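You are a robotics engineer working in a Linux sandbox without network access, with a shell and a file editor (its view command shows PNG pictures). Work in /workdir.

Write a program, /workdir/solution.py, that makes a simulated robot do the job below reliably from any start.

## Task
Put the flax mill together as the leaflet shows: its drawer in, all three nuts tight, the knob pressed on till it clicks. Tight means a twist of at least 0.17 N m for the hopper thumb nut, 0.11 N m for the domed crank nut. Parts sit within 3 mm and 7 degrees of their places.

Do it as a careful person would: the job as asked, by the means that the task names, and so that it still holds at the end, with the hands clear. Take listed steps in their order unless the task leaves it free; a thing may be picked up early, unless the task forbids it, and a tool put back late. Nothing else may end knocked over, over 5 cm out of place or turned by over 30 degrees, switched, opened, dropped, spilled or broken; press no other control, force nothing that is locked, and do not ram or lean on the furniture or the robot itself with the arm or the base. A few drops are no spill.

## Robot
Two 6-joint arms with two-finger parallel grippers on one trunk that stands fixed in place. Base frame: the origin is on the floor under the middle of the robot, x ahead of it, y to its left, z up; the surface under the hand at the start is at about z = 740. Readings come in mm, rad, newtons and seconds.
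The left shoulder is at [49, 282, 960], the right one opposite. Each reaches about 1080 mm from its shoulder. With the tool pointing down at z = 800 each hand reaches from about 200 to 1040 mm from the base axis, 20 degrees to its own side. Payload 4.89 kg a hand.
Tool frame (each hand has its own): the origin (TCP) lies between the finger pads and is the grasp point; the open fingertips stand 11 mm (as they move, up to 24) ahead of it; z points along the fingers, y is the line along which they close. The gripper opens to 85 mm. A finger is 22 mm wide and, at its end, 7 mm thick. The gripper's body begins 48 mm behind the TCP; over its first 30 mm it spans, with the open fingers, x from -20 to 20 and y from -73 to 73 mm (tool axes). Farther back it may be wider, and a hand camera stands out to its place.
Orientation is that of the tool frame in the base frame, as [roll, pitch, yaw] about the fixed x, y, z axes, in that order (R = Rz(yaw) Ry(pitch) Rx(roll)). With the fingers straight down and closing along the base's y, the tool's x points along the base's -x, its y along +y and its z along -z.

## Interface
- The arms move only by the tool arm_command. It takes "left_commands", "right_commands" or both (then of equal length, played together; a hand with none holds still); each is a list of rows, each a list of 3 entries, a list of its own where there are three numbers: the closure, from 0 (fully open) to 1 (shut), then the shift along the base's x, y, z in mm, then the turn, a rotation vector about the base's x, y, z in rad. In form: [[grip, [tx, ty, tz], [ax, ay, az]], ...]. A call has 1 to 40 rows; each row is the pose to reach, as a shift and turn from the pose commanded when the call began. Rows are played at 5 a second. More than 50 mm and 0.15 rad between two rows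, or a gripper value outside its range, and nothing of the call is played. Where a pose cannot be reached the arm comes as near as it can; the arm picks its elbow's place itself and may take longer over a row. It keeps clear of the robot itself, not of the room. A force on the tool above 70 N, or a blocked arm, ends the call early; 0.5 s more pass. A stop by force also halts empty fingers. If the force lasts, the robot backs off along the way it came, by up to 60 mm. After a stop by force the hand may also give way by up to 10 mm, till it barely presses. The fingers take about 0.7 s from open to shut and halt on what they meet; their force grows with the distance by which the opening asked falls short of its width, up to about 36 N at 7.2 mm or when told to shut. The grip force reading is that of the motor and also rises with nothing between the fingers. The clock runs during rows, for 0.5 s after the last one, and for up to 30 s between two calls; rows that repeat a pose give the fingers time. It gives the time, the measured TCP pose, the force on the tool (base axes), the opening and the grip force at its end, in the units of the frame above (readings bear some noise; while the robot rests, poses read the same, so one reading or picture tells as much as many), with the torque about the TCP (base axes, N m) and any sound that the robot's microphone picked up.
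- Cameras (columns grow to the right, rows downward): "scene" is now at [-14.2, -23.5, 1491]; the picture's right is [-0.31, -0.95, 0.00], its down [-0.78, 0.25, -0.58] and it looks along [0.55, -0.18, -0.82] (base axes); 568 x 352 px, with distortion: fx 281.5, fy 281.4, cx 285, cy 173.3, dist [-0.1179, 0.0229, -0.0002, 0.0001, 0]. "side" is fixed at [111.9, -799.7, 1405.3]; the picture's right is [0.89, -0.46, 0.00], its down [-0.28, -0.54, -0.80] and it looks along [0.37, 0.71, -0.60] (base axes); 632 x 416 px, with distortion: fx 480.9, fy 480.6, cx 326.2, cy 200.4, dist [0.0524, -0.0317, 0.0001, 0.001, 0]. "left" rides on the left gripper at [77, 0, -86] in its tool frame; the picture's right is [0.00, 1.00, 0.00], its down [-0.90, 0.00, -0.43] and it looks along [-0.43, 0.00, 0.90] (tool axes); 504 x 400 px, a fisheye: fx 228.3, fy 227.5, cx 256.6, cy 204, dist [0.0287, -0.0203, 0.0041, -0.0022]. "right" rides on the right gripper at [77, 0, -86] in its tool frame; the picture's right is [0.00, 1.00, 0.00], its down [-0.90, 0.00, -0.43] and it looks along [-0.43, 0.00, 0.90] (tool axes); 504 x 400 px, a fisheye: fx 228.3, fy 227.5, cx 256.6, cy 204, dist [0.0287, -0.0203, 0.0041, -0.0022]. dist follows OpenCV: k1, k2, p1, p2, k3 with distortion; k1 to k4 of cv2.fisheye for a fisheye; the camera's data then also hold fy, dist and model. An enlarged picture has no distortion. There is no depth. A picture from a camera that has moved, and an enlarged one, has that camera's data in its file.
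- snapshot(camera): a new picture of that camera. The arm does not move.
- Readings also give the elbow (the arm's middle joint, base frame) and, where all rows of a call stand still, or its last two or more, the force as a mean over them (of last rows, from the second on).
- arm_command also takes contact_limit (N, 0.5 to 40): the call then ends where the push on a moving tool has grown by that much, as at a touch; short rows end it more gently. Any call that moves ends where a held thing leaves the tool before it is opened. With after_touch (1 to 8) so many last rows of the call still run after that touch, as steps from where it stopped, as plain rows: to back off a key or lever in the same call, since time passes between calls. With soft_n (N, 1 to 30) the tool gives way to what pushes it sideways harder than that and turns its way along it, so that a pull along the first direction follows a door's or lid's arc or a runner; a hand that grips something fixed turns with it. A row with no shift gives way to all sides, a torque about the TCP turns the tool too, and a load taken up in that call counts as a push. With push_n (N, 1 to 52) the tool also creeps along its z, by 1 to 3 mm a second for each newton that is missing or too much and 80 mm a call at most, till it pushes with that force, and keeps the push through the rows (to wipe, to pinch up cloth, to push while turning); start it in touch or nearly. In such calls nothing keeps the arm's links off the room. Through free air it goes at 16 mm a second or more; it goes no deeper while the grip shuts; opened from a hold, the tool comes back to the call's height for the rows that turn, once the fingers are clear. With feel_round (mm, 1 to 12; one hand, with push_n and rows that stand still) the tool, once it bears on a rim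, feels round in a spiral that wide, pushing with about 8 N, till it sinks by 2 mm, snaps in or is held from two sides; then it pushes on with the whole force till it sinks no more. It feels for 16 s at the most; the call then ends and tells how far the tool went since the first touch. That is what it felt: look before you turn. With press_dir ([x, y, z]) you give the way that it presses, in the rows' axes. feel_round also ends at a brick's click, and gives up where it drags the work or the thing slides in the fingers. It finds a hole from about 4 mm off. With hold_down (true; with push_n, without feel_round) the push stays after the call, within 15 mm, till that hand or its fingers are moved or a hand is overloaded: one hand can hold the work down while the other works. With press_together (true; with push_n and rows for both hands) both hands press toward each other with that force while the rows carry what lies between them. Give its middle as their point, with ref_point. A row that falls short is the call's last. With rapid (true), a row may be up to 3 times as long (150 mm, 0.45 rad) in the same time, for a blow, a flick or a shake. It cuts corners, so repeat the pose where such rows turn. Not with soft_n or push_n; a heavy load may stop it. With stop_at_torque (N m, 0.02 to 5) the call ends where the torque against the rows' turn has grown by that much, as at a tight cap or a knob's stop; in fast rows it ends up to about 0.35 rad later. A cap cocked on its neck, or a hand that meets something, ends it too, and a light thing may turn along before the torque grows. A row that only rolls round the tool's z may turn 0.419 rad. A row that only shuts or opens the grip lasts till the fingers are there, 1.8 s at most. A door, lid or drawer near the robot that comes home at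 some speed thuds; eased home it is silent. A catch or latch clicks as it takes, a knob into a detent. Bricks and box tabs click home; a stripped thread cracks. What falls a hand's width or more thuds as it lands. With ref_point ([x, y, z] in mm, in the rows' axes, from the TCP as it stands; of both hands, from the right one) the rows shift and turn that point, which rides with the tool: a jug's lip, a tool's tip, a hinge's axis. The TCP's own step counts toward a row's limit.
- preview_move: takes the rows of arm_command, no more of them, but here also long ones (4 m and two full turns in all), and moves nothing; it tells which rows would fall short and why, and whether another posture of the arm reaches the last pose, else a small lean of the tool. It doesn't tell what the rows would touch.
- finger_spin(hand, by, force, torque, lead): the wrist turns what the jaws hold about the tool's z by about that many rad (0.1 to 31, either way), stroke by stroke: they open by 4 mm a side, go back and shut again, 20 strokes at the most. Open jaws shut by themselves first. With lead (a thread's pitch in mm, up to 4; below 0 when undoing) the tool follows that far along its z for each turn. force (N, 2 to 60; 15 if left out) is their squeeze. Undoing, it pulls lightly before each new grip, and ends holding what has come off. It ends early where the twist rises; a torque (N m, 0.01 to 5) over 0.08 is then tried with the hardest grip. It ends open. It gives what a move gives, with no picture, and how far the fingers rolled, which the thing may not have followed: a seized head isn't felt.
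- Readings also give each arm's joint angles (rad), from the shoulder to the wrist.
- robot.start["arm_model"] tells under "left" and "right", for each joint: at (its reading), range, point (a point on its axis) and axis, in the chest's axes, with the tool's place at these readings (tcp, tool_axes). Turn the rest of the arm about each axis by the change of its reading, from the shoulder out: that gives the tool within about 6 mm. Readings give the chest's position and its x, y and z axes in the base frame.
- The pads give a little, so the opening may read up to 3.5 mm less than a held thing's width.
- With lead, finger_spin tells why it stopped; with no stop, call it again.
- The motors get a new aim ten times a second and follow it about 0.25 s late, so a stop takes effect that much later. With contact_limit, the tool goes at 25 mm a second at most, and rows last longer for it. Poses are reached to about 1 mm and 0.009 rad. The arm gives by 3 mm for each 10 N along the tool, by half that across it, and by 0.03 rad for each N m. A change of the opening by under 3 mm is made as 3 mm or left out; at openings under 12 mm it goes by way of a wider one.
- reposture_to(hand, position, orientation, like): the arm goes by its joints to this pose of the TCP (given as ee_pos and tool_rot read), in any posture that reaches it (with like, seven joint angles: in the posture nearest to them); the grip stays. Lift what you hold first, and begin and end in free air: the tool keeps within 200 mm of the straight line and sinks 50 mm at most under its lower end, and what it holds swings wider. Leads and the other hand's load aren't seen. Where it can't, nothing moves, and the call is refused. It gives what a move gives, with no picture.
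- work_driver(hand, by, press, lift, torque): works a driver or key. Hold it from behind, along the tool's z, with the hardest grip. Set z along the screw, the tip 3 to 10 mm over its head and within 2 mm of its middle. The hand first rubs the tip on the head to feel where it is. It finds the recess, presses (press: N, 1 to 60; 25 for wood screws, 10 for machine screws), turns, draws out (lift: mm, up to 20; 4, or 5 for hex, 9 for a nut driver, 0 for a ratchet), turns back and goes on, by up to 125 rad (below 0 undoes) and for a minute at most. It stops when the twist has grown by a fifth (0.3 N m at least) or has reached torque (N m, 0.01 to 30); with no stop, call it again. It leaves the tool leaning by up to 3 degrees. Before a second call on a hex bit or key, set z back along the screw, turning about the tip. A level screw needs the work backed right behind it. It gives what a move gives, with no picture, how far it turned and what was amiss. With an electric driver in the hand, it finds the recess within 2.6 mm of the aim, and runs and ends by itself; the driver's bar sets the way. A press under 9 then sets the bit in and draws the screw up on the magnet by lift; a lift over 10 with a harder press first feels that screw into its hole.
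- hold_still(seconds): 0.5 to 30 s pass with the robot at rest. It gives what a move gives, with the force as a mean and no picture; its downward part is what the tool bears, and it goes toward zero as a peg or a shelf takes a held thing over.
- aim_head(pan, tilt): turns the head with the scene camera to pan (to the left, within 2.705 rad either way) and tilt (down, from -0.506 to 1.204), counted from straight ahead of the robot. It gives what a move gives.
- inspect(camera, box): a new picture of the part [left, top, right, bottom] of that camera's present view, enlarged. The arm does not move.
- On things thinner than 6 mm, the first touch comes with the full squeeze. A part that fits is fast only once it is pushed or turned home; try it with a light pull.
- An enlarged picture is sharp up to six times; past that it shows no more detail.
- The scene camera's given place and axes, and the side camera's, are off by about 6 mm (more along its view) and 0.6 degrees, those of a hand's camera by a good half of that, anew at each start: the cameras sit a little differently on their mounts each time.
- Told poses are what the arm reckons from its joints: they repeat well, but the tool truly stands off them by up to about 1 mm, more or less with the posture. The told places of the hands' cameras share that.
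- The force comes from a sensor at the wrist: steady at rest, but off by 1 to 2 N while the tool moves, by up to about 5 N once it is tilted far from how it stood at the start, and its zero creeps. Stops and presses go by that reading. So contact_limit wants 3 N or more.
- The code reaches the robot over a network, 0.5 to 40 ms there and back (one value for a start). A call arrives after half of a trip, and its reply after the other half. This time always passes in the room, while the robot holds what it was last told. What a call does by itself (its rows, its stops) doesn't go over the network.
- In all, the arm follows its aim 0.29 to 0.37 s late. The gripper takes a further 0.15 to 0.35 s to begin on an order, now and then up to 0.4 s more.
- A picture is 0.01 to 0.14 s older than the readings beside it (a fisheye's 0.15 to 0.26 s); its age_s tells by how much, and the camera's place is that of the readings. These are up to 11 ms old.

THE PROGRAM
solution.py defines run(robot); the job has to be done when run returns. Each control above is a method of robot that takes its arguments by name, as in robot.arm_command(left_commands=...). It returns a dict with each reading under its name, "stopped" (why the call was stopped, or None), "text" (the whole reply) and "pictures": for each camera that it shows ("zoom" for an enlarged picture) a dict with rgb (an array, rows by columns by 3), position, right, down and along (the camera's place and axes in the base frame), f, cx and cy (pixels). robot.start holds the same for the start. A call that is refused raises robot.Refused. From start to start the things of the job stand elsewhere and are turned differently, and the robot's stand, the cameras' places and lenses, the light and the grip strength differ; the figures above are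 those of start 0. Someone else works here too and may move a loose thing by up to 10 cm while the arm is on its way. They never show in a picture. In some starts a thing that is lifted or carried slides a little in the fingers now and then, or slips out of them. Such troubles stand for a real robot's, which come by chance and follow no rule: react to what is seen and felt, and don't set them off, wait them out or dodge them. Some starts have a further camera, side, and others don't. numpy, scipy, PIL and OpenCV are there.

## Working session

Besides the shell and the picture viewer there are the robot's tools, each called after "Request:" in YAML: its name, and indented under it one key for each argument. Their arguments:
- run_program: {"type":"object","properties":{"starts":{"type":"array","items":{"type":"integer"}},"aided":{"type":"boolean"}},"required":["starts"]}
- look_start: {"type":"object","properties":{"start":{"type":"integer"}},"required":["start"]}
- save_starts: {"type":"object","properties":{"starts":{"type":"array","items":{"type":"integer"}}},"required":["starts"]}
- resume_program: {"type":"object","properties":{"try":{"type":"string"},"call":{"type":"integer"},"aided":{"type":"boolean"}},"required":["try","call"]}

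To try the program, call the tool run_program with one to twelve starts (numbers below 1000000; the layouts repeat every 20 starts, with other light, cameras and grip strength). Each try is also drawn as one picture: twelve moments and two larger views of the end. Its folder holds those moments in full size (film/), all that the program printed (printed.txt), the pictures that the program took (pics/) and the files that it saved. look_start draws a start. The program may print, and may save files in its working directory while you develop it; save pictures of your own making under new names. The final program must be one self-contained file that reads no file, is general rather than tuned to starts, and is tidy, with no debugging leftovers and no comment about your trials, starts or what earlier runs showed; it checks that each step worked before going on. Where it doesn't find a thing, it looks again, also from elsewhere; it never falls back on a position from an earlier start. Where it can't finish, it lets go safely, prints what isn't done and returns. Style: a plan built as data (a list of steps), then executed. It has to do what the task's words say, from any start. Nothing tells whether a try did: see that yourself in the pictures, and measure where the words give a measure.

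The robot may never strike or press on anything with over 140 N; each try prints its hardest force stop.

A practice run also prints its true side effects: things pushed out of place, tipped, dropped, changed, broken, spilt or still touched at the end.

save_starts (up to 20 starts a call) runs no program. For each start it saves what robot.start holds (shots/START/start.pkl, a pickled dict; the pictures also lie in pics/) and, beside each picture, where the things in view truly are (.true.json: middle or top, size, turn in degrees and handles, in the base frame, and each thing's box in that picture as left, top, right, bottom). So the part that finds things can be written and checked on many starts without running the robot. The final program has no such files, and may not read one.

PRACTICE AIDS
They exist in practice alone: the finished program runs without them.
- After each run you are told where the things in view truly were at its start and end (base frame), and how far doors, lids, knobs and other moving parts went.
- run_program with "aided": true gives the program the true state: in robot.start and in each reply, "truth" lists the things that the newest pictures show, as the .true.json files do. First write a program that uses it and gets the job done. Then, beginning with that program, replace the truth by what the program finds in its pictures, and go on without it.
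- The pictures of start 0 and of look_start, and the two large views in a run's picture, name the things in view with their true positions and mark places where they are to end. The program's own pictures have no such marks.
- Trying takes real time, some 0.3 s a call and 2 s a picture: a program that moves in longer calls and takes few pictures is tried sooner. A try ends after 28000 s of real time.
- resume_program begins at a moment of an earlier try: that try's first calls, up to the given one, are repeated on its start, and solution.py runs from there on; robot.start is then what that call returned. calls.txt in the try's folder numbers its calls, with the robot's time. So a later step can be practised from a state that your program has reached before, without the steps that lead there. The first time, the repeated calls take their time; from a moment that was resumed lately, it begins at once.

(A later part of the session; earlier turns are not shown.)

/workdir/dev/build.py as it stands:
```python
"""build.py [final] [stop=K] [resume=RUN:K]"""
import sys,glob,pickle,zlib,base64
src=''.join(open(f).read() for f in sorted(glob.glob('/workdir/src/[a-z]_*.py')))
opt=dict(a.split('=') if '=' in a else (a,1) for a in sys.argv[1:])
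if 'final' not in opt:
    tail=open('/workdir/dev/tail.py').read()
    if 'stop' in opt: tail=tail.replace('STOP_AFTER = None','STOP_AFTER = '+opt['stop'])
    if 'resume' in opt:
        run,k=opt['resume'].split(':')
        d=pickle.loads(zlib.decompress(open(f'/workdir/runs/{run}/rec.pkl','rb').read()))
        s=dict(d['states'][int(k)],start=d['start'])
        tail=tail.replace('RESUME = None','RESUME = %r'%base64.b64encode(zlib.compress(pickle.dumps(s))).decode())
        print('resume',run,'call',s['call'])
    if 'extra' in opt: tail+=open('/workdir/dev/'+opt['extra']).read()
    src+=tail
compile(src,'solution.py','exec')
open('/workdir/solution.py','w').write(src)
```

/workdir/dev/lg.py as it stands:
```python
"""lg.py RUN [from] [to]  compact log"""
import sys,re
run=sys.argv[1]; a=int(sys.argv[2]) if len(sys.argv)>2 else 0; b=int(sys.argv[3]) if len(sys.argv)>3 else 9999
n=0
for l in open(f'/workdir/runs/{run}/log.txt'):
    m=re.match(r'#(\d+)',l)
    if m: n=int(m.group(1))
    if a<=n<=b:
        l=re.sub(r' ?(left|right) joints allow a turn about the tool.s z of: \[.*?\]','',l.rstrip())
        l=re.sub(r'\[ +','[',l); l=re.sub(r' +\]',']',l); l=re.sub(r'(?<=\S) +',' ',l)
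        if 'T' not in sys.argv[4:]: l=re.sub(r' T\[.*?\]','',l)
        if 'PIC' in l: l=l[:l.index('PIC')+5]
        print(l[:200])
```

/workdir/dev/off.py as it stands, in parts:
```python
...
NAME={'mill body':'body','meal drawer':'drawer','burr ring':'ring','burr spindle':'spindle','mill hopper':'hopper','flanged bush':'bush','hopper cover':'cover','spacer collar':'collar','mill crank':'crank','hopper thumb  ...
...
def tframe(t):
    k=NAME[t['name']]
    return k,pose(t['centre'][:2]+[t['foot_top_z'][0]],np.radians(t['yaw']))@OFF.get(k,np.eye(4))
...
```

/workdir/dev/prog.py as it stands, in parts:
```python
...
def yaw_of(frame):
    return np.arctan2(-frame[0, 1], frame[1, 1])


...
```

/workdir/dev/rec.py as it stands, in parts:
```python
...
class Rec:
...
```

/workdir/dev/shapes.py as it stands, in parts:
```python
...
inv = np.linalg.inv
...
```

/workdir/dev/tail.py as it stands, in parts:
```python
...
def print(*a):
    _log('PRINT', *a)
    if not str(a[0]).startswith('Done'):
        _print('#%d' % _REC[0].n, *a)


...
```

Request:
resume_program:
  try: "024_start7"
  call: 452
  aided: true

```text
start 7: the program ran to its end; ended at 1030 s after 27 calls; force stops 0; side effects: none; picture: runs/026_start7/film.png
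truly, at the start (base frame, mm): mill body middle [514.0, -50.0, 789.0], turned 95.0 degrees; burr ring middle [260.0, 188.0, 751.0], turned 162.0 degrees; burr spindle middle [369.0, 39.0, 792.0], turned -159.0 degrees; mill hopper middle [425.0, 181.0, 766.0], turned -99.0 degrees; flanged bush middle [363.0, -255.0, 751.0], turned -13.0 degrees; hopper cover middle [451.0, -302.0, 744.0], turned 7.0 degrees; spacer collar middle [254.0, -192.0, 745.0], turned 88.0 degrees; mill crank middle [548.0, 210.0, 752.0], turned -48.0 degrees; meal drawer middle [273.0, 366.0, 761.0], turned -175.0 degrees; hopper thumb nut middle [371.0, -151.0, 747.0], turned -29.0 degrees; hopper thumb nut middle [520.0, 137.0, 747.0], turned -15.0 degrees; domed crank nut middle [477.0, -176.0, 749.0], turned 35.0 degrees; crank knob middle [344.0, -17.0, 756.0], turned -156.0 degrees; leaflet middle [743.0, 64.0, 873.0], turned -91.0 degrees
truly, at the end (base frame, mm): mill body middle [479.0, -55.0, 789.0], turned 94.0 degrees; burr ring middle [479.0, -55.0, 819.0], turned 95.0 degrees; burr spindle middle [479.0, -55.0, 860.0], turned -178.0 degrees; mill hopper middle [479.0, -55.0, 846.0], turned -86.0 degrees; flanged bush middle [478.0, -55.0, 871.0], turned 5.0 degrees; hopper cover middle [478.0, -55.0, 876.0], turned 25.0 degrees; spacer collar middle [478.0, -54.0, 888.0], turned 95.0 degrees; mill crank middle [477.0, -17.0, 903.0], turned 92.0 degrees; meal drawer middle [498.0, -54.0, 773.0], turned 94.0 degrees; hopper thumb nut middle [483.0, -121.0, 833.0], turned -146.0 degrees; hopper thumb nut middle [474.0, 11.0, 833.0], turned -65.0 degrees; domed crank nut middle [479.0, -54.0, 911.0], turned 86.0 degrees; crank knob middle [475.0, 19.0, 913.0], turned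 -166.0 degrees
last step 20 calls 479 clock 1029.7 MB 169
```

```bash
cd /workdir && cat > dev/fin.py <<'E'
"""fin.py RUN... : true final state of the mill in the body's frame"""
from rec import *
NOM={'drawer':(0,-52,12),'ring':(0,0,68),'spindle':(0,0,68),'hopper':(0,0,80),'bush':(0,0,121),'cover':(0,0,132),'collar':(0,0,142),'domed nut':(0,0,162)}
for run in sys.argv[1:]:
  for d in sorted(glob.glob('/workdir/runs/'+run+'*')):
    try: r=Rec(os.path.basename(d))
    except Exception: print(d,'no rec'); continue
    last={}
    for n,c in r.calls.items():
        t=c[4].get('truth') or []
        for k in set(x['name'] for x in t): last[k]=[x for x in t if x['name']==k]
    if 'mill body' not in last: print(d,'no truth'); continue
    Bf=tframe(last['mill body'][0])[1]; out=[]
    for k,xs in last.items():
        if k not in NAME or NAME[k] in ('body','leaflet'): continue
        for x in xs:
            kind,Fr=tframe(x); L=inv(Bf)@Fr
            nom=NOM.get(kind) or {'thumb nut':(66*np.sign(L[0,3]),0,86),'crank':(0,0,152.5),'knob':(72,0,161.5)}[kind]
            e=L[:3,3]-nom
            if kind in('crank','knob') or norm(e)>2 or x['tilt']>2: out.append('%s %s t%d%s'%(kind,np.round(e).astype(int),x['tilt'],' y%.0f'%np.degrees(yaw_of(L)) if kind=='crank' else ''))
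    print(os.path.basename(d),'; '.join(sorted(out)))
E
python3 dev/fin.py 026 024; python3 dev/lg.py 026_start7 452 500 | cut -c1-140 | tail -22
```

```text
026_start7 collar [1 1 0] t4; crank [ 3  1 -6] t4 y-2; knob [ 2 -1 -6] t4
024_start5 crank [  2  -1 -16] t13 y-33; domed nut [-224  -56 -162] t0; knob [-239   45 -162] t0
024_start7 crank [ 3 -1 -8] t7 y0; knob [  3   0 -10] t7
#465 t1003 press_knob>press_on>rise R1 [473.8 20.9 947.1] y34 o0.0 F[-0.4 4.1 15.8] contact=30
#466 t1004 press_knob>press_on>rise R1 [474.7 21.2 945.9] y34 o0.0 F[-0.6 4.1 16.8] contact=30
#467 t1005 press_knob>press_on>rise R1 [474.5 21.6 945.2] y34 o0.0 F[-0.7 4.4 19.2] contact=30
#468 t1006 press_knob>press_on>rise R1 [474.3 22.1 944.4] y34 o0.0 F[-0.9 7.3 20.2] contact=30 heard: snap
#469 t1011 press_knob>press_on R22 [473.8 18.6 956.9] y34 o0.0 F[-0.4 -0.6 0.7]
PRINT Done: press the knob till it clicks.
STEP 19 level the crank
#470 t1013 level_crank>press_on>travel R8 [478.2 -55.1 960.1] y34 o0.0 F[-0.3 -0.4 1.8]
#471 t1014 level_crank>press_on>open R1 [478. -55.2 960.] y34 o0.0 F[-0.2 -0.6 1.7]
#472 t1016 level_crank>press_on R1 [478.2 -55.2 943.8] y34 o0.0 F[-0.7 -0.3 2.3] contact=3 STOP 1 (right): TOUCH
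#473 t1016 level_crank>press_on>rise R1 [478.3 -55.2 943.8] y34 o0.0 F[-0.7 -0.8 6.3] contact=30
#474 t1017 level_crank>press_on>rise R1 [478.5 -55.2 943.7] y34 o0.0 F[-1.2 -1.1 8.7] contact=30
#475 t1018 level_crank>press_on>rise R1 [478.6 -55.2 943.7] y34 o0.0 F[-2. -1.2 11.2] contact=30
#476 t1023 level_crank>press_on R22 [478.5 -55.2 961.2] y34 o0.0 F[-0.3 -0.6 0.8]
PRINT Done: level the crank.
STEP 20 take the hands away
#477 t1024 finish R3 [478.3 -55.1 971.2] y34 o0.0 F[-0.5 -0.6 1.2]
#478 t1024 finish>sight_mill PIC r
      match mill 0.34 moved [0. 0.6 0.]
   = sight_mill body [479. -53.9 740.2] y93.5 t0.3 ERR [-0. 1.1 0.2] y-0.5 tt0
#479 t1030 finish>park>travel R10 [399.9 -499.6 1089.7] y0 o0.0 F[0. -0.7 1.1]
PRINT Done: take the hands away.
```

```bash
cd /workdir && rm -rf src_v5 && cp -r src src_v5 && python3 dev/build.py
```

```text
(no output)
```

Request:
run_program:
  starts: [20,21,22,24,25,26,28,9,19,30]
  aided: true

```text
start 20: the program ran to its end; ended at 1030 s after 446 calls; force stops 0; side effects: none; picture: runs/027_start20/film.png
truly, at the start (base frame, mm): mill body middle [581.0, -113.0, 789.0], turned 111.0 degrees; burr ring middle [439.0, -100.0, 751.0], turned 149.0 degrees; burr spindle middle [714.0, 131.0, 792.0], turned 139.0 degrees; mill hopper middle [624.0, 77.0, 766.0], turned -89.0 degrees; flanged bush middle [409.0, -244.0, 751.0], turned -62.0 degrees; hopper cover middle [448.0, -457.0, 744.0], turned -62.0 degrees; spacer collar middle [401.0, 0.0, 745.0], turned 43.0 degrees; mill crank middle [639.0, -258.0, 752.0], turned -149.0 degrees; meal drawer middle [482.0, 165.0, 761.0], turned -62.0 degrees; hopper thumb nut middle [518.0, 19.0, 747.0], turned -58.0 degrees; hopper thumb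 nut middle [551.0, -262.0, 747.0], turned -152.0 degrees; domed crank nut middle [489.0, -350.0, 749.0], turned -130.0 degrees; crank knob middle [676.0, -381.0, 756.0], turned 52.0 degrees; leaflet middle [864.0, -156.0, 873.0], turned -90.0 degrees
truly, at the end (base frame, mm): mill body middle [579.0, -113.0, 789.0], turned 112.0 degrees; burr ring middle [580.0, -114.0, 819.0], turned 111.0 degrees; burr spindle middle [579.0, -113.0, 860.0], turned 111.0 degrees; mill hopper middle [580.0, -114.0, 846.0], turned -68.0 degrees; flanged bush middle [579.0, -114.0, 872.0], turned -59.0 degrees; hopper cover middle [580.0, -113.0, 876.0], turned -26.0 degrees; spacer collar middle [579.0, -113.0, 888.0], turned 12.0 degrees; mill crank middle [566.0, -79.0, 903.0], turned 110.0 degrees; meal drawer middle [598.0, -107.0, 773.0], turned 112.0 degrees; hopper thumb nut middle [555.0, -52.0, 833.0], turned 177.0 degrees; hopper thumb nut middle [604.0, -175.0, 833.0], turned 117.0 degrees; domed crank nut middle [579.0, -113.0, 911.0], turned 78.0 degrees; crank knob middle [553.0, -45.0, 914.0], turned 91.0 degrees
#49 Trying to start the drawer in its slot: the drawer has left the fingers.
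#84 Trying to start the drawer in its slot: the drawer is not where it was.
#229 Trying to start the second thumb nut: the thumb nut has left the fingers.
last step 20 calls 446 clock 1029.6 MB 285

start 21: the program ran to its end; ended at 993 s after 501 calls; force stops 0; side effects: none; picture: runs/027_start21/film.png
truly, at the start (base frame, mm): mill body middle [515.0, 80.0, 789.0], turned -29.0 degrees; burr ring middle [670.0, 185.0, 751.0], turned -139.0 degrees; burr spindle middle [336.0, 88.0, 792.0], turned -121.0 degrees; mill hopper middle [617.0, 332.0, 766.0], turned -65.0 degrees; flanged bush middle [668.0, -143.0, 751.0], turned -117.0 degrees; hopper cover middle [380.0, -94.0, 744.0], turned 114.0 degrees; spacer collar middle [526.0, -264.0, 745.0], turned -103.0 degrees; mill crank middle [549.0, -68.0, 752.0], turned 175.0 degrees; meal drawer middle [439.0, 302.0, 761.0], turned 94.0 degrees; hopper thumb nut middle [674.0, -29.0, 747.0], turned -19.0 degrees; hopper thumb nut middle [664.0, -97.0, 747.0], turned 57.0 degrees; domed crank nut middle [463.0, -85.0, 749.0], turned -130.0 degrees; crank knob middle [480.0, -143.0, 756.0], turned 58.0 degrees; leaflet middle [842.0, 40.0, 873.0], turned -88.0 degrees
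truly, at the end (base frame, mm): mill body middle [515.0, 80.0, 789.0], turned -29.0 degrees; burr ring middle [515.0, 79.0, 819.0], turned 151.0 degrees; burr spindle middle [516.0, 79.0, 860.0], turned 62.0 degrees; mill hopper middle [515.0, 80.0, 846.0], turned -29.0 degrees; flanged bush middle [516.0, 80.0, 872.0], turned -100.0 degrees; hopper cover middle [515.0, 80.0, 876.0], turned 131.0 degrees; spacer collar middle [516.0, 79.0, 888.0], turned -71.0 degrees; mill crank middle [549.0, 62.0, 903.0], turned -28.0 degrees; meal drawer middle [505.0, 63.0, 773.0], turned -29.0 degrees; hopper thumb nut middle [573.0, 48.0, 833.0], turned -56.0 degrees; hopper thumb nut middle [457.0, 112.0, 833.0], turned -28.0 degrees; domed crank nut middle [517.0, 79.0, 911.0], turned -73.0 degrees; crank knob middle [581.0, 44.0, 912.0], turned 89.0 degrees; orange ring cup middle [390.0, -770.0, 754.0], turned -90.0 degrees; pink ring cup middle [495.0, -770.0, 754.0], turned -90.0 degrees
#183 Trying to start the second thumb nut: the thumb nut could not be picked up.
#230 Trying to start the second thumb nut: the thumb nut could not be picked up.
#277 Trying to start the second thumb nut: the thumb nut could not be picked up.
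last step 20 calls 501 clock 993.0 MB 280

start 22: the program ran to its end; ended at 1536 s after 687 calls; force stops 0; side effects: none; picture: runs/027_start22/film.png
truly, at the start (base frame, mm): mill body middle [542.0, -43.0, 789.0], turned -101.0 degrees; burr ring middle [342.0, 68.0, 751.0], turned 4.0 degrees; burr spindle middle [323.0, 243.0, 792.0], turned -47.0 degrees; mill hopper middle [558.0, 248.0, 766.0], turned 116.0 degrees; flanged bush middle [370.0, -117.0, 751.0], turned 85.0 degrees; hopper cover middle [592.0, -298.0, 744.0], turned -55.0 degrees; spacer collar middle [416.0, 120.0, 745.0], turned 174.0 degrees; mill crank middle [333.0, -293.0, 752.0], turned 96.0 degrees; meal drawer middle [403.0, 237.0, 761.0], turned 179.0 degrees; hopper thumb nut middle [391.0, -234.0, 747.0], turned 118.0 degrees; hopper thumb nut middle [382.0, -393.0, 747.0], turned 95.0 degrees; domed crank nut middle [361.0, -38.0, 749.0], turned -177.0 degrees; crank knob middle [407.0, -2.0, 756.0], turned -78.0 degrees; leaflet middle [767.0, -179.0, 873.0], turned -93.0 degrees
truly, at the end (base frame, mm): mill body middle [542.0, -44.0, 789.0], turned -102.0 degrees; burr ring middle [542.0, -44.0, 819.0], turned -100.0 degrees; burr spindle middle [542.0, -45.0, 860.0], turned 81.0 degrees; mill hopper middle [542.0, -45.0, 846.0], turned 78.0 degrees; flanged bush middle [542.0, -45.0, 872.0], turned 119.0 degrees; hopper cover middle [542.0, -44.0, 876.0], turned -22.0 degrees; spacer collar middle [541.0, -45.0, 888.0], turned 180.0 degrees; mill crank middle [535.0, -82.0, 903.0], turned -100.0 degrees; meal drawer middle [522.0, -41.0, 773.0], turned -102.0 degrees; hopper thumb nut middle [555.0, 20.0, 833.0], turned 174.0 degrees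; hopper thumb nut middle [528.0, -109.0, 833.0], turned 10.0 degrees; domed crank nut middle [541.0, -46.0, 911.0], turned 99.0 degrees; crank knob middle [529.0, -118.0, 913.0], turned -130.0 degrees
#293 Trying to start the domed nut: the domed nut has left the fingers.
#396 Trying to start the domed nut: the domed nut does not go down to its place.
#492 Trying to start the domed nut: the domed nut does not go down to its place.
#574 Trying to start the domed nut: the domed nut has left the fingers.
last step 20 calls 687 clock 1535.6 MB 283

start 24: the program ran to its end; ended at 818 s after 381 calls; force stops 0; side effects: none; picture: runs/027_start24/film.png
truly, at the start (base frame, mm): mill body middle [499.0, -182.0, 789.0], turned -173.0 degrees; burr ring middle [271.0, 37.0, 751.0], turned 92.0 degrees; burr spindle middle [331.0, 264.0, 792.0], turned 44.0 degrees; mill hopper middle [461.0, 294.0, 766.0], turned -130.0 degrees; flanged bush middle [330.0, -165.0, 751.0], turned 112.0 degrees; hopper cover middle [252.0, -78.0, 744.0], turned 170.0 degrees; spacer collar middle [279.0, 105.0, 745.0], turned -167.0 degrees; mill crank middle [320.0, -52.0, 752.0], turned -78.0 degrees; meal drawer middle [537.0, 56.0, 761.0], turned 109.0 degrees; hopper thumb nut middle [335.0, -300.0, 747.0], turned 101.0 degrees; hopper thumb nut middle [568.0, -297.0, 747.0], turned -41.0 degrees; domed crank nut middle [519.0, -28.0, 749.0], turned -71.0 degrees; crank knob middle [420.0, 34.0, 756.0], turned 9.0 degrees; leaflet middle [738.0, -28.0, 873.0], turned -95.0 degrees
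truly, at the end (base frame, mm): mill body middle [499.0, -184.0, 789.0], turned -175.0 degrees; burr ring middle [499.0, -185.0, 819.0], turned 4.0 degrees; burr spindle middle [499.0, -184.0, 861.0], turned 95.0 degrees; mill hopper middle [499.0, -184.0, 846.0], turned -175.0 degrees; flanged bush middle [499.0, -185.0, 872.0], turned 105.0 degrees; hopper cover middle [498.0, -185.0, 876.0], turned 139.0 degrees; spacer collar middle [498.0, -185.0, 888.0], turned 160.0 degrees; mill crank middle [461.0, -188.0, 902.0], turned -175.0 degrees; meal drawer middle [498.0, -165.0, 773.0], turned -175.0 degrees; hopper thumb nut middle [433.0, -191.0, 833.0], turned 111.0 degrees; hopper thumb nut middle [565.0, -178.0, 833.0], turned -91.0 degrees; domed crank nut middle [498.0, -185.0, 911.0], turned -138.0 degrees; crank knob middle [425.0, -191.0, 912.0], turned -14.0 degrees
#79 Trying to push the drawer home: the drawer is not home yet.
last step 20 calls 381 clock 817.7 MB 253

start 25: the program ran to its end; ended at 1178 s after 557 calls; force stops 0; side effects: none; picture: runs/027_start25/film.png
truly, at the start (base frame, mm): mill body middle [323.0, -27.0, 789.0], turned 155.0 degrees; burr ring middle [247.0, 317.0, 751.0], turned -12.0 degrees; burr spindle middle [406.0, 326.0, 792.0], turned 88.0 degrees; mill hopper middle [501.0, 284.0, 766.0], turned 87.0 degrees; flanged bush middle [242.0, -311.0, 751.0], turned 17.0 degrees; hopper cover middle [390.0, -227.0, 744.0], turned -29.0 degrees; spacer collar middle [453.0, 80.0, 745.0], turned 9.0 degrees; mill crank middle [473.0, -32.0, 752.0], turned 61.0 degrees; meal drawer middle [282.0, 170.0, 761.0], turned -171.0 degrees; hopper thumb nut middle [289.0, -270.0, 747.0],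 turned 104.0 degrees; hopper thumb nut middle [550.0, -196.0, 747.0], turned -49.0 degrees; domed crank nut middle [550.0, -71.0, 749.0], turned -52.0 degrees; crank knob middle [455.0, -139.0, 756.0], turned 135.0 degrees; leaflet middle [723.0, 121.0, 873.0], turned -99.0 degrees
truly, at the end (base frame, mm): mill body middle [301.0, -69.0, 789.0], turned 151.0 degrees; burr ring middle [300.0, -69.0, 819.0], turned 149.0 degrees; burr spindle middle [301.0, -69.0, 860.0], turned 59.0 degrees; mill hopper middle [301.0, -70.0, 846.0], turned -29.0 degrees; flanged bush middle [301.0, -69.0, 871.0], turned 92.0 degrees; hopper cover middle [301.0, -69.0, 876.0], turned -6.0 degrees; spacer collar middle [301.0, -69.0, 888.0], turned -10.0 degrees; mill crank middle [270.0, -50.0, 903.0], turned 149.0 degrees; meal drawer middle [311.0, -52.0, 773.0], turned 150.0 degrees; hopper thumb nut middle [243.0, -36.0, 833.0], turned 83.0 degrees; hopper thumb nut middle [358.0, -101.0, 833.0], turned -89.0 degrees; domed crank nut middle [301.0, -69.0, 911.0], turned 147.0 degrees; crank knob middle [238.0, -32.0, 914.0], turned 165.0 degrees
#70 Trying to start the drawer in its slot: the drawer does not go into the slot.
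#181 Trying to seat the burr ring: the ring does not go down to its place.
#389 Trying to put the cover on: the cover has left the fingers.
last step 20 calls 557 clock 1178.4 MB 288

start 26: the program ran to its end; ended at 823 s after 370 calls; force stops 0; side effects: none; picture: runs/027_start26/film.png
truly, at the start (base frame, mm): mill body middle [538.0, -86.0, 789.0], turned 11.0 degrees; burr ring middle [313.0, -123.0, 751.0], turned 76.0 degrees; burr spindle middle [397.0, -164.0, 792.0], turned -65.0 degrees; mill hopper middle [633.0, 191.0, 766.0], turned -97.0 degrees; flanged bush middle [403.0, -86.0, 751.0], turned 132.0 degrees; hopper cover middle [544.0, -341.0, 744.0], turned 157.0 degrees; spacer collar middle [407.0, -224.0, 745.0], turned -70.0 degrees; mill crank middle [689.0, -294.0, 752.0], turned -64.0 degrees; meal drawer middle [380.0, 320.0, 761.0], turned 105.0 degrees; hopper thumb nut middle [282.0, -194.0, 747.0], turned -25.0 degrees; hopper thumb nut middle [488.0, -438.0, 747.0], turned -144.0 degrees; domed crank nut middle [431.0, -306.0, 749.0], turned -124.0 degrees; crank knob middle [343.0, -56.0, 756.0], turned -155.0 degrees; leaflet middle [812.0, 5.0, 873.0], turned -88.0 degrees
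truly, at the end (base frame, mm): mill body middle [538.0, -85.0, 789.0], turned 11.0 degrees; burr ring middle [538.0, -85.0, 819.0], turned 10.0 degrees; burr spindle middle [538.0, -85.0, 860.0], turned -168.0 degrees; mill hopper middle [538.0, -85.0, 846.0], turned -169.0 degrees; flanged bush middle [538.0, -85.0, 872.0], turned 127.0 degrees; hopper cover middle [538.0, -85.0, 876.0], turned 170.0 degrees; spacer collar middle [539.0, -85.0, 888.0], turned -73.0 degrees; mill crank middle [575.0, -77.0, 903.0], turned 12.0 degrees; meal drawer middle [541.0, -105.0, 773.0], turned 11.0 degrees; hopper thumb nut middle [473.0, -98.0, 833.0], turned -42.0 degrees; hopper thumb nut middle [603.0, -73.0, 833.0], turned -112.0 degrees; domed crank nut middle [540.0, -85.0, 911.0], turned -71.0 degrees; crank knob middle [611.0, -69.0, 913.0], turned -156.0 degrees
#203 Trying to put the cover on: the cover is not where it was.
last step 20 calls 370 clock 822.6 MB 261

start 28: the program ran to its end; ended at 1114 s after 516 calls; force stops 0; side effects: none; picture: runs/027_start28/film.png
truly, at the start (base frame, mm): mill body middle [461.0, -45.0, 789.0], turned -88.0 degrees; burr ring middle [497.0, 94.0, 751.0], turned 173.0 degrees; burr spindle middle [437.0, -182.0, 792.0], turned 161.0 degrees; mill hopper middle [497.0, 253.0, 766.0], turned 93.0 degrees; flanged bush middle [505.0, -246.0, 751.0], turned -16.0 degrees; hopper cover middle [269.0, -111.0, 744.0], turned -143.0 degrees; spacer collar middle [577.0, -327.0, 745.0], turned 50.0 degrees; mill crank middle [261.0, -312.0, 752.0], turned -75.0 degrees; meal drawer middle [356.0, 173.0, 761.0], turned 14.0 degrees; hopper thumb nut middle [374.0, -104.0, 747.0], turned -52.0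 degrees; hopper thumb nut middle [345.0, -51.0, 747.0], turned 34.0 degrees; domed crank nut middle [412.0, -278.0, 749.0], turned -1.0 degrees; crank knob middle [573.0, -122.0, 756.0], turned 153.0 degrees; leaflet middle [753.0, -45.0, 873.0], turned -92.0 degrees
truly, at the end (base frame, mm): mill body middle [475.0, -45.0, 789.0], turned -89.0 degrees; burr ring middle [476.0, -46.0, 819.0], turned 93.0 degrees; burr spindle middle [475.0, -45.0, 860.0], turned -88.0 degrees; mill hopper middle [475.0, -45.0, 846.0], turned 92.0 degrees; flanged bush middle [475.0, -45.0, 871.0], turned 0.0 degrees; hopper cover middle [475.0, -46.0, 876.0], turned 157.0 degrees; spacer collar middle [475.0, -46.0, 888.0], turned 90.0 degrees; mill crank middle [476.0, -82.0, 903.0], turned -89.0 degrees; meal drawer middle [455.0, -46.0, 773.0], turned -89.0 degrees; hopper thumb nut middle [474.0, 21.0, 833.0], turned 161.0 degrees; hopper thumb nut middle [477.0, -111.0, 833.0], turned -62.0 degrees; domed crank nut middle [475.0, -46.0, 911.0], turned -54.0 degrees; crank knob middle [477.0, -119.0, 913.0], turned 169.0 degrees
#109 Trying to start the drawer in its slot: the drawer does not go into the slot.
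#172 Trying to start the drawer in its slot: the drawer does not go into the slot.
last step 20 calls 516 clock 1114.5 MB 270

start 9: the program ran to its end; ended at 1028 s after 458 calls; force stops 0; side effects: none; picture: runs/027_start9/film.png
truly, at the start (base frame, mm): mill body middle [707.0, -12.0, 789.0], turned -88.0 degrees; burr ring middle [762.0, 185.0, 751.0], turned -82.0 degrees; burr spindle middle [576.0, -246.0, 792.0], turned -12.0 degrees; mill hopper middle [773.0, 323.0, 766.0], turned -159.0 degrees; flanged bush middle [581.0, -138.0, 751.0], turned 132.0 degrees; hopper cover middle [590.0, 57.0, 744.0], turned 29.0 degrees; spacer collar middle [790.0, -206.0, 745.0], turned 95.0 degrees; mill crank middle [512.0, -329.0, 752.0], turned 147.0 degrees; meal drawer middle [581.0, 224.0, 761.0], turned -43.0 degrees; hopper thumb nut middle [627.0, -346.0, 747.0], turned -7.0 degrees; hopper thumb nut middle [501.0, 114.0, 747.0], turned 74.0 degrees; domed crank nut middle [589.0, -296.0, 749.0], turned -56.0 degrees; crank knob middle [803.0, 25.0, 756.0], turned 169.0 degrees
truly, at the end (base frame, mm): mill body middle [706.0, -12.0, 789.0], turned -87.0 degrees; burr ring middle [705.0, -12.0, 819.0], turned -88.0 degrees; burr spindle middle [705.0, -12.0, 861.0], turned 92.0 degrees; mill hopper middle [705.0, -12.0, 846.0], turned 94.0 degrees; flanged bush middle [705.0, -12.0, 872.0], turned 134.0 degrees; hopper cover middle [705.0, -12.0, 876.0], turned 17.0 degrees; spacer collar middle [705.0, -13.0, 888.0], turned 113.0 degrees; mill crank middle [706.0, -50.0, 902.0], turned -89.0 degrees; meal drawer middle [686.0, -12.0, 773.0], turned -87.0 degrees; hopper thumb nut middle [709.0, -78.0, 833.0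], turned -85.0 degrees; hopper thumb nut middle [702.0, 54.0, 833.0], turned 19.0 degrees; domed crank nut middle [706.0, -13.0, 911.0], turned -80.0 degrees; crank knob middle [707.0, -87.0, 912.0], turned 161.0 degrees
#73 Trying to seat the burr ring: the ring has left the fingers.
#148 Trying to put the hopper on: the hopper is not where it was.
#190 Trying to put the hopper on: the hopper has left the fingers.
last step 20 calls 458 clock 1028.1 MB 263

start 19: the program ran to its end; ended at 1007 s after 487 calls; force stops 0; side effects: none; picture: runs/027_start19/film.png
truly, at the start (base frame, mm): mill body middle [365.0, 181.0, 789.0], turned 172.0 degrees; burr ring middle [606.0, 64.0, 751.0], turned -58.0 degrees; burr spindle middle [440.0, 32.0, 792.0], turned -147.0 degrees; mill hopper middle [520.0, 323.0, 766.0], turned -89.0 degrees; flanged bush middle [461.0, -109.0, 751.0], turned -79.0 degrees; hopper cover middle [365.0, -217.0, 744.0], turned -125.0 degrees; spacer collar middle [593.0, -128.0, 745.0], turned 59.0 degrees; mill crank middle [333.0, 17.0, 752.0], turned 103.0 degrees; meal drawer middle [389.0, 323.0, 761.0], turned 109.0 degrees; hopper thumb nut middle [418.0, -127.0, 747.0], turned -19.0 degrees; hopper thumb nut middle [593.0, -236.0, 747.0], turned -122.0 degrees; domed crank nut middle [488.0, -37.0, 749.0], turned -146.0 degrees; crank knob middle [519.0, 47.0, 756.0], turned -99.0 degrees; leaflet middle [808.0, 11.0, 873.0], turned -89.0 degrees
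truly, at the end (base frame, mm): mill body middle [363.0, 180.0, 789.0], turned 171.0 degrees; burr ring middle [363.0, 180.0, 819.0], turned -8.0 degrees; burr spindle middle [363.0, 180.0, 860.0], turned 171.0 degrees; mill hopper middle [363.0, 180.0, 846.0], turned 171.0 degrees; flanged bush middle [363.0, 180.0, 872.0], turned -62.0 degrees; hopper cover middle [363.0, 180.0, 876.0], turned -90.0 degrees; spacer collar middle [362.0, 180.0, 888.0], turned 88.0 degrees; mill crank middle [325.0, 185.0, 903.0], turned 171.0 degrees; meal drawer middle [365.0, 199.0, 773.0], turned 171.0 degrees; hopper thumb nut middle [298.0, 190.0, 833.0], turned -2.0 degrees; hopper thumb nut middle [429.0, 170.0, 833.0], turned -144.0 degrees; domed crank nut middle [361.0, 180.0, 911.0], turned -168.0 degrees; crank knob middle [289.0, 190.0, 913.0], turned -106.0 degrees
#69 Trying to push the drawer home: the drawer is not home yet.
#144 Trying to put the hopper on: the hopper has left the fingers.
#439 Trying to press the knob till it clicks: the knob did not click.
last step 20 calls 487 clock 1006.6 MB 275

start 30: the program ran to its end; ended at 882 s after 399 calls; force stops 0; side effects: none; picture: runs/027_start30/film.png
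truly, at the start (base frame, mm): mill body middle [550.0, -42.0, 789.0], turned 39.0 degrees; burr ring middle [378.0, -29.0, 751.0], turned 179.0 degrees; burr spindle middle [389.0, 116.0, 792.0], turned 170.0 degrees; mill hopper middle [577.0, 218.0, 766.0], turned -77.0 degrees; flanged bush middle [664.0, -208.0, 751.0], turned 61.0 degrees; hopper cover middle [350.0, -114.0, 744.0], turned 0.0 degrees; spacer collar middle [453.0, -236.0, 745.0], turned 159.0 degrees; mill crank middle [328.0, 37.0, 752.0], turned -165.0 degrees; meal drawer middle [447.0, 293.0, 761.0], turned 105.0 degrees; hopper thumb nut middle [551.0, 89.0, 747.0], turned -162.0 degrees; hopper thumb nut middle [614.0, -171.0, 747.0], turned 169.0 degrees; domed crank nut middle [542.0, -232.0, 749.0], turned 1.0 degrees; crank knob middle [290.0, -44.0, 756.0], turned 37.0 degrees; leaflet middle [807.0, -120.0, 873.0], turned -93.0 degrees
truly, at the end (base frame, mm): mill body middle [549.0, -42.0, 789.0], turned 39.0 degrees; burr ring middle [549.0, -42.0, 819.0], turned -141.0 degrees; burr spindle middle [548.0, -41.0, 860.0], turned 38.0 degrees; mill hopper middle [548.0, -41.0, 846.0], turned -141.0 degrees; flanged bush middle [548.0, -41.0, 872.0], turned 84.0 degrees; hopper cover middle [548.0, -41.0, 876.0], turned -5.0 degrees; spacer collar middle [548.0, -40.0, 888.0], turned 180.0 degrees; mill crank middle [577.0, -17.0, 903.0], turned 38.0 degrees; meal drawer middle [561.0, -58.0, 773.0], turned 39.0 degrees; hopper thumb nut middle [600.0, 0.0, 833.0], turned 107.0 degrees; hopper thumb nut middle [498.0, -84.0, 833.0], turned -118.0 degrees; domed crank nut middle [548.0, -40.0, 911.0], turned 81.0 degrees; crank knob middle [605.0, 5.0, 913.0], turned 67.0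 degrees
#268 Trying to put the crank on: the crank has left the fingers.
last step 20 calls 399 clock 882.2 MB 282
```

```bash
cd /workdir; ls; ls src dev; wc -l src/*.py; ls runs | tail -30
```

```text
dev
pics
runs
shots
solution.py
src
src_v4
src_v5
start0
tools_show.py
dev:
b2.py
base.py
build.py
cam3R.pkl
e1.py
e10.py
e11.py
e12.py
e13.py
e14.py
e15.py
e2.py
e3.py
e4.py
e5.py
e6.py
e7.py
e8.py
e9.py
ed.py
fin.py
l1.py
l2.py
l3.py
layouts.py
lg.py
m1.py
m2.py
m3.py
m4.py
m5.py
m6.pkl
m6.py
m7.py
m8.pkl
m8.py
m9.py
meas.py
mem.py
mont.py
off.py
p1.py
p2.py
p3.py
p4.py
pm.py
prog.py
rec.py
shapes.py
sheet.py
t1.py
t2.py
t3.py
t4.py
t5.py
tail.py
v1.py
v2.py
v3.py
v4.py
v5.py
x_fast.py
x_lev.py
x_prev.py

src:
a_geometry.py
b_parts.py
c_vision.py
d_hand.py
e_bench.py
f_job.py
  243 src/a_geometry.py
  204 src/b_parts.py
  310 src/c_vision.py
  171 src/d_hand.py
  466 src/e_bench.py
  555 src/f_job.py
 1949 total
018_start3
018_start5
019_start1
020_start0
020_start13
020_start17
020_start19
020_start2
020_start4
020_start5
020_start7
020_start8
020_start9
021_start5
022_start3
023_start3
024_start5
024_start7
025_start7
026_start7
027_start19
027_start20
027_start21
027_start22
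027_start24
027_start25
027_start26
027_start28
027_start30
027_start9
```

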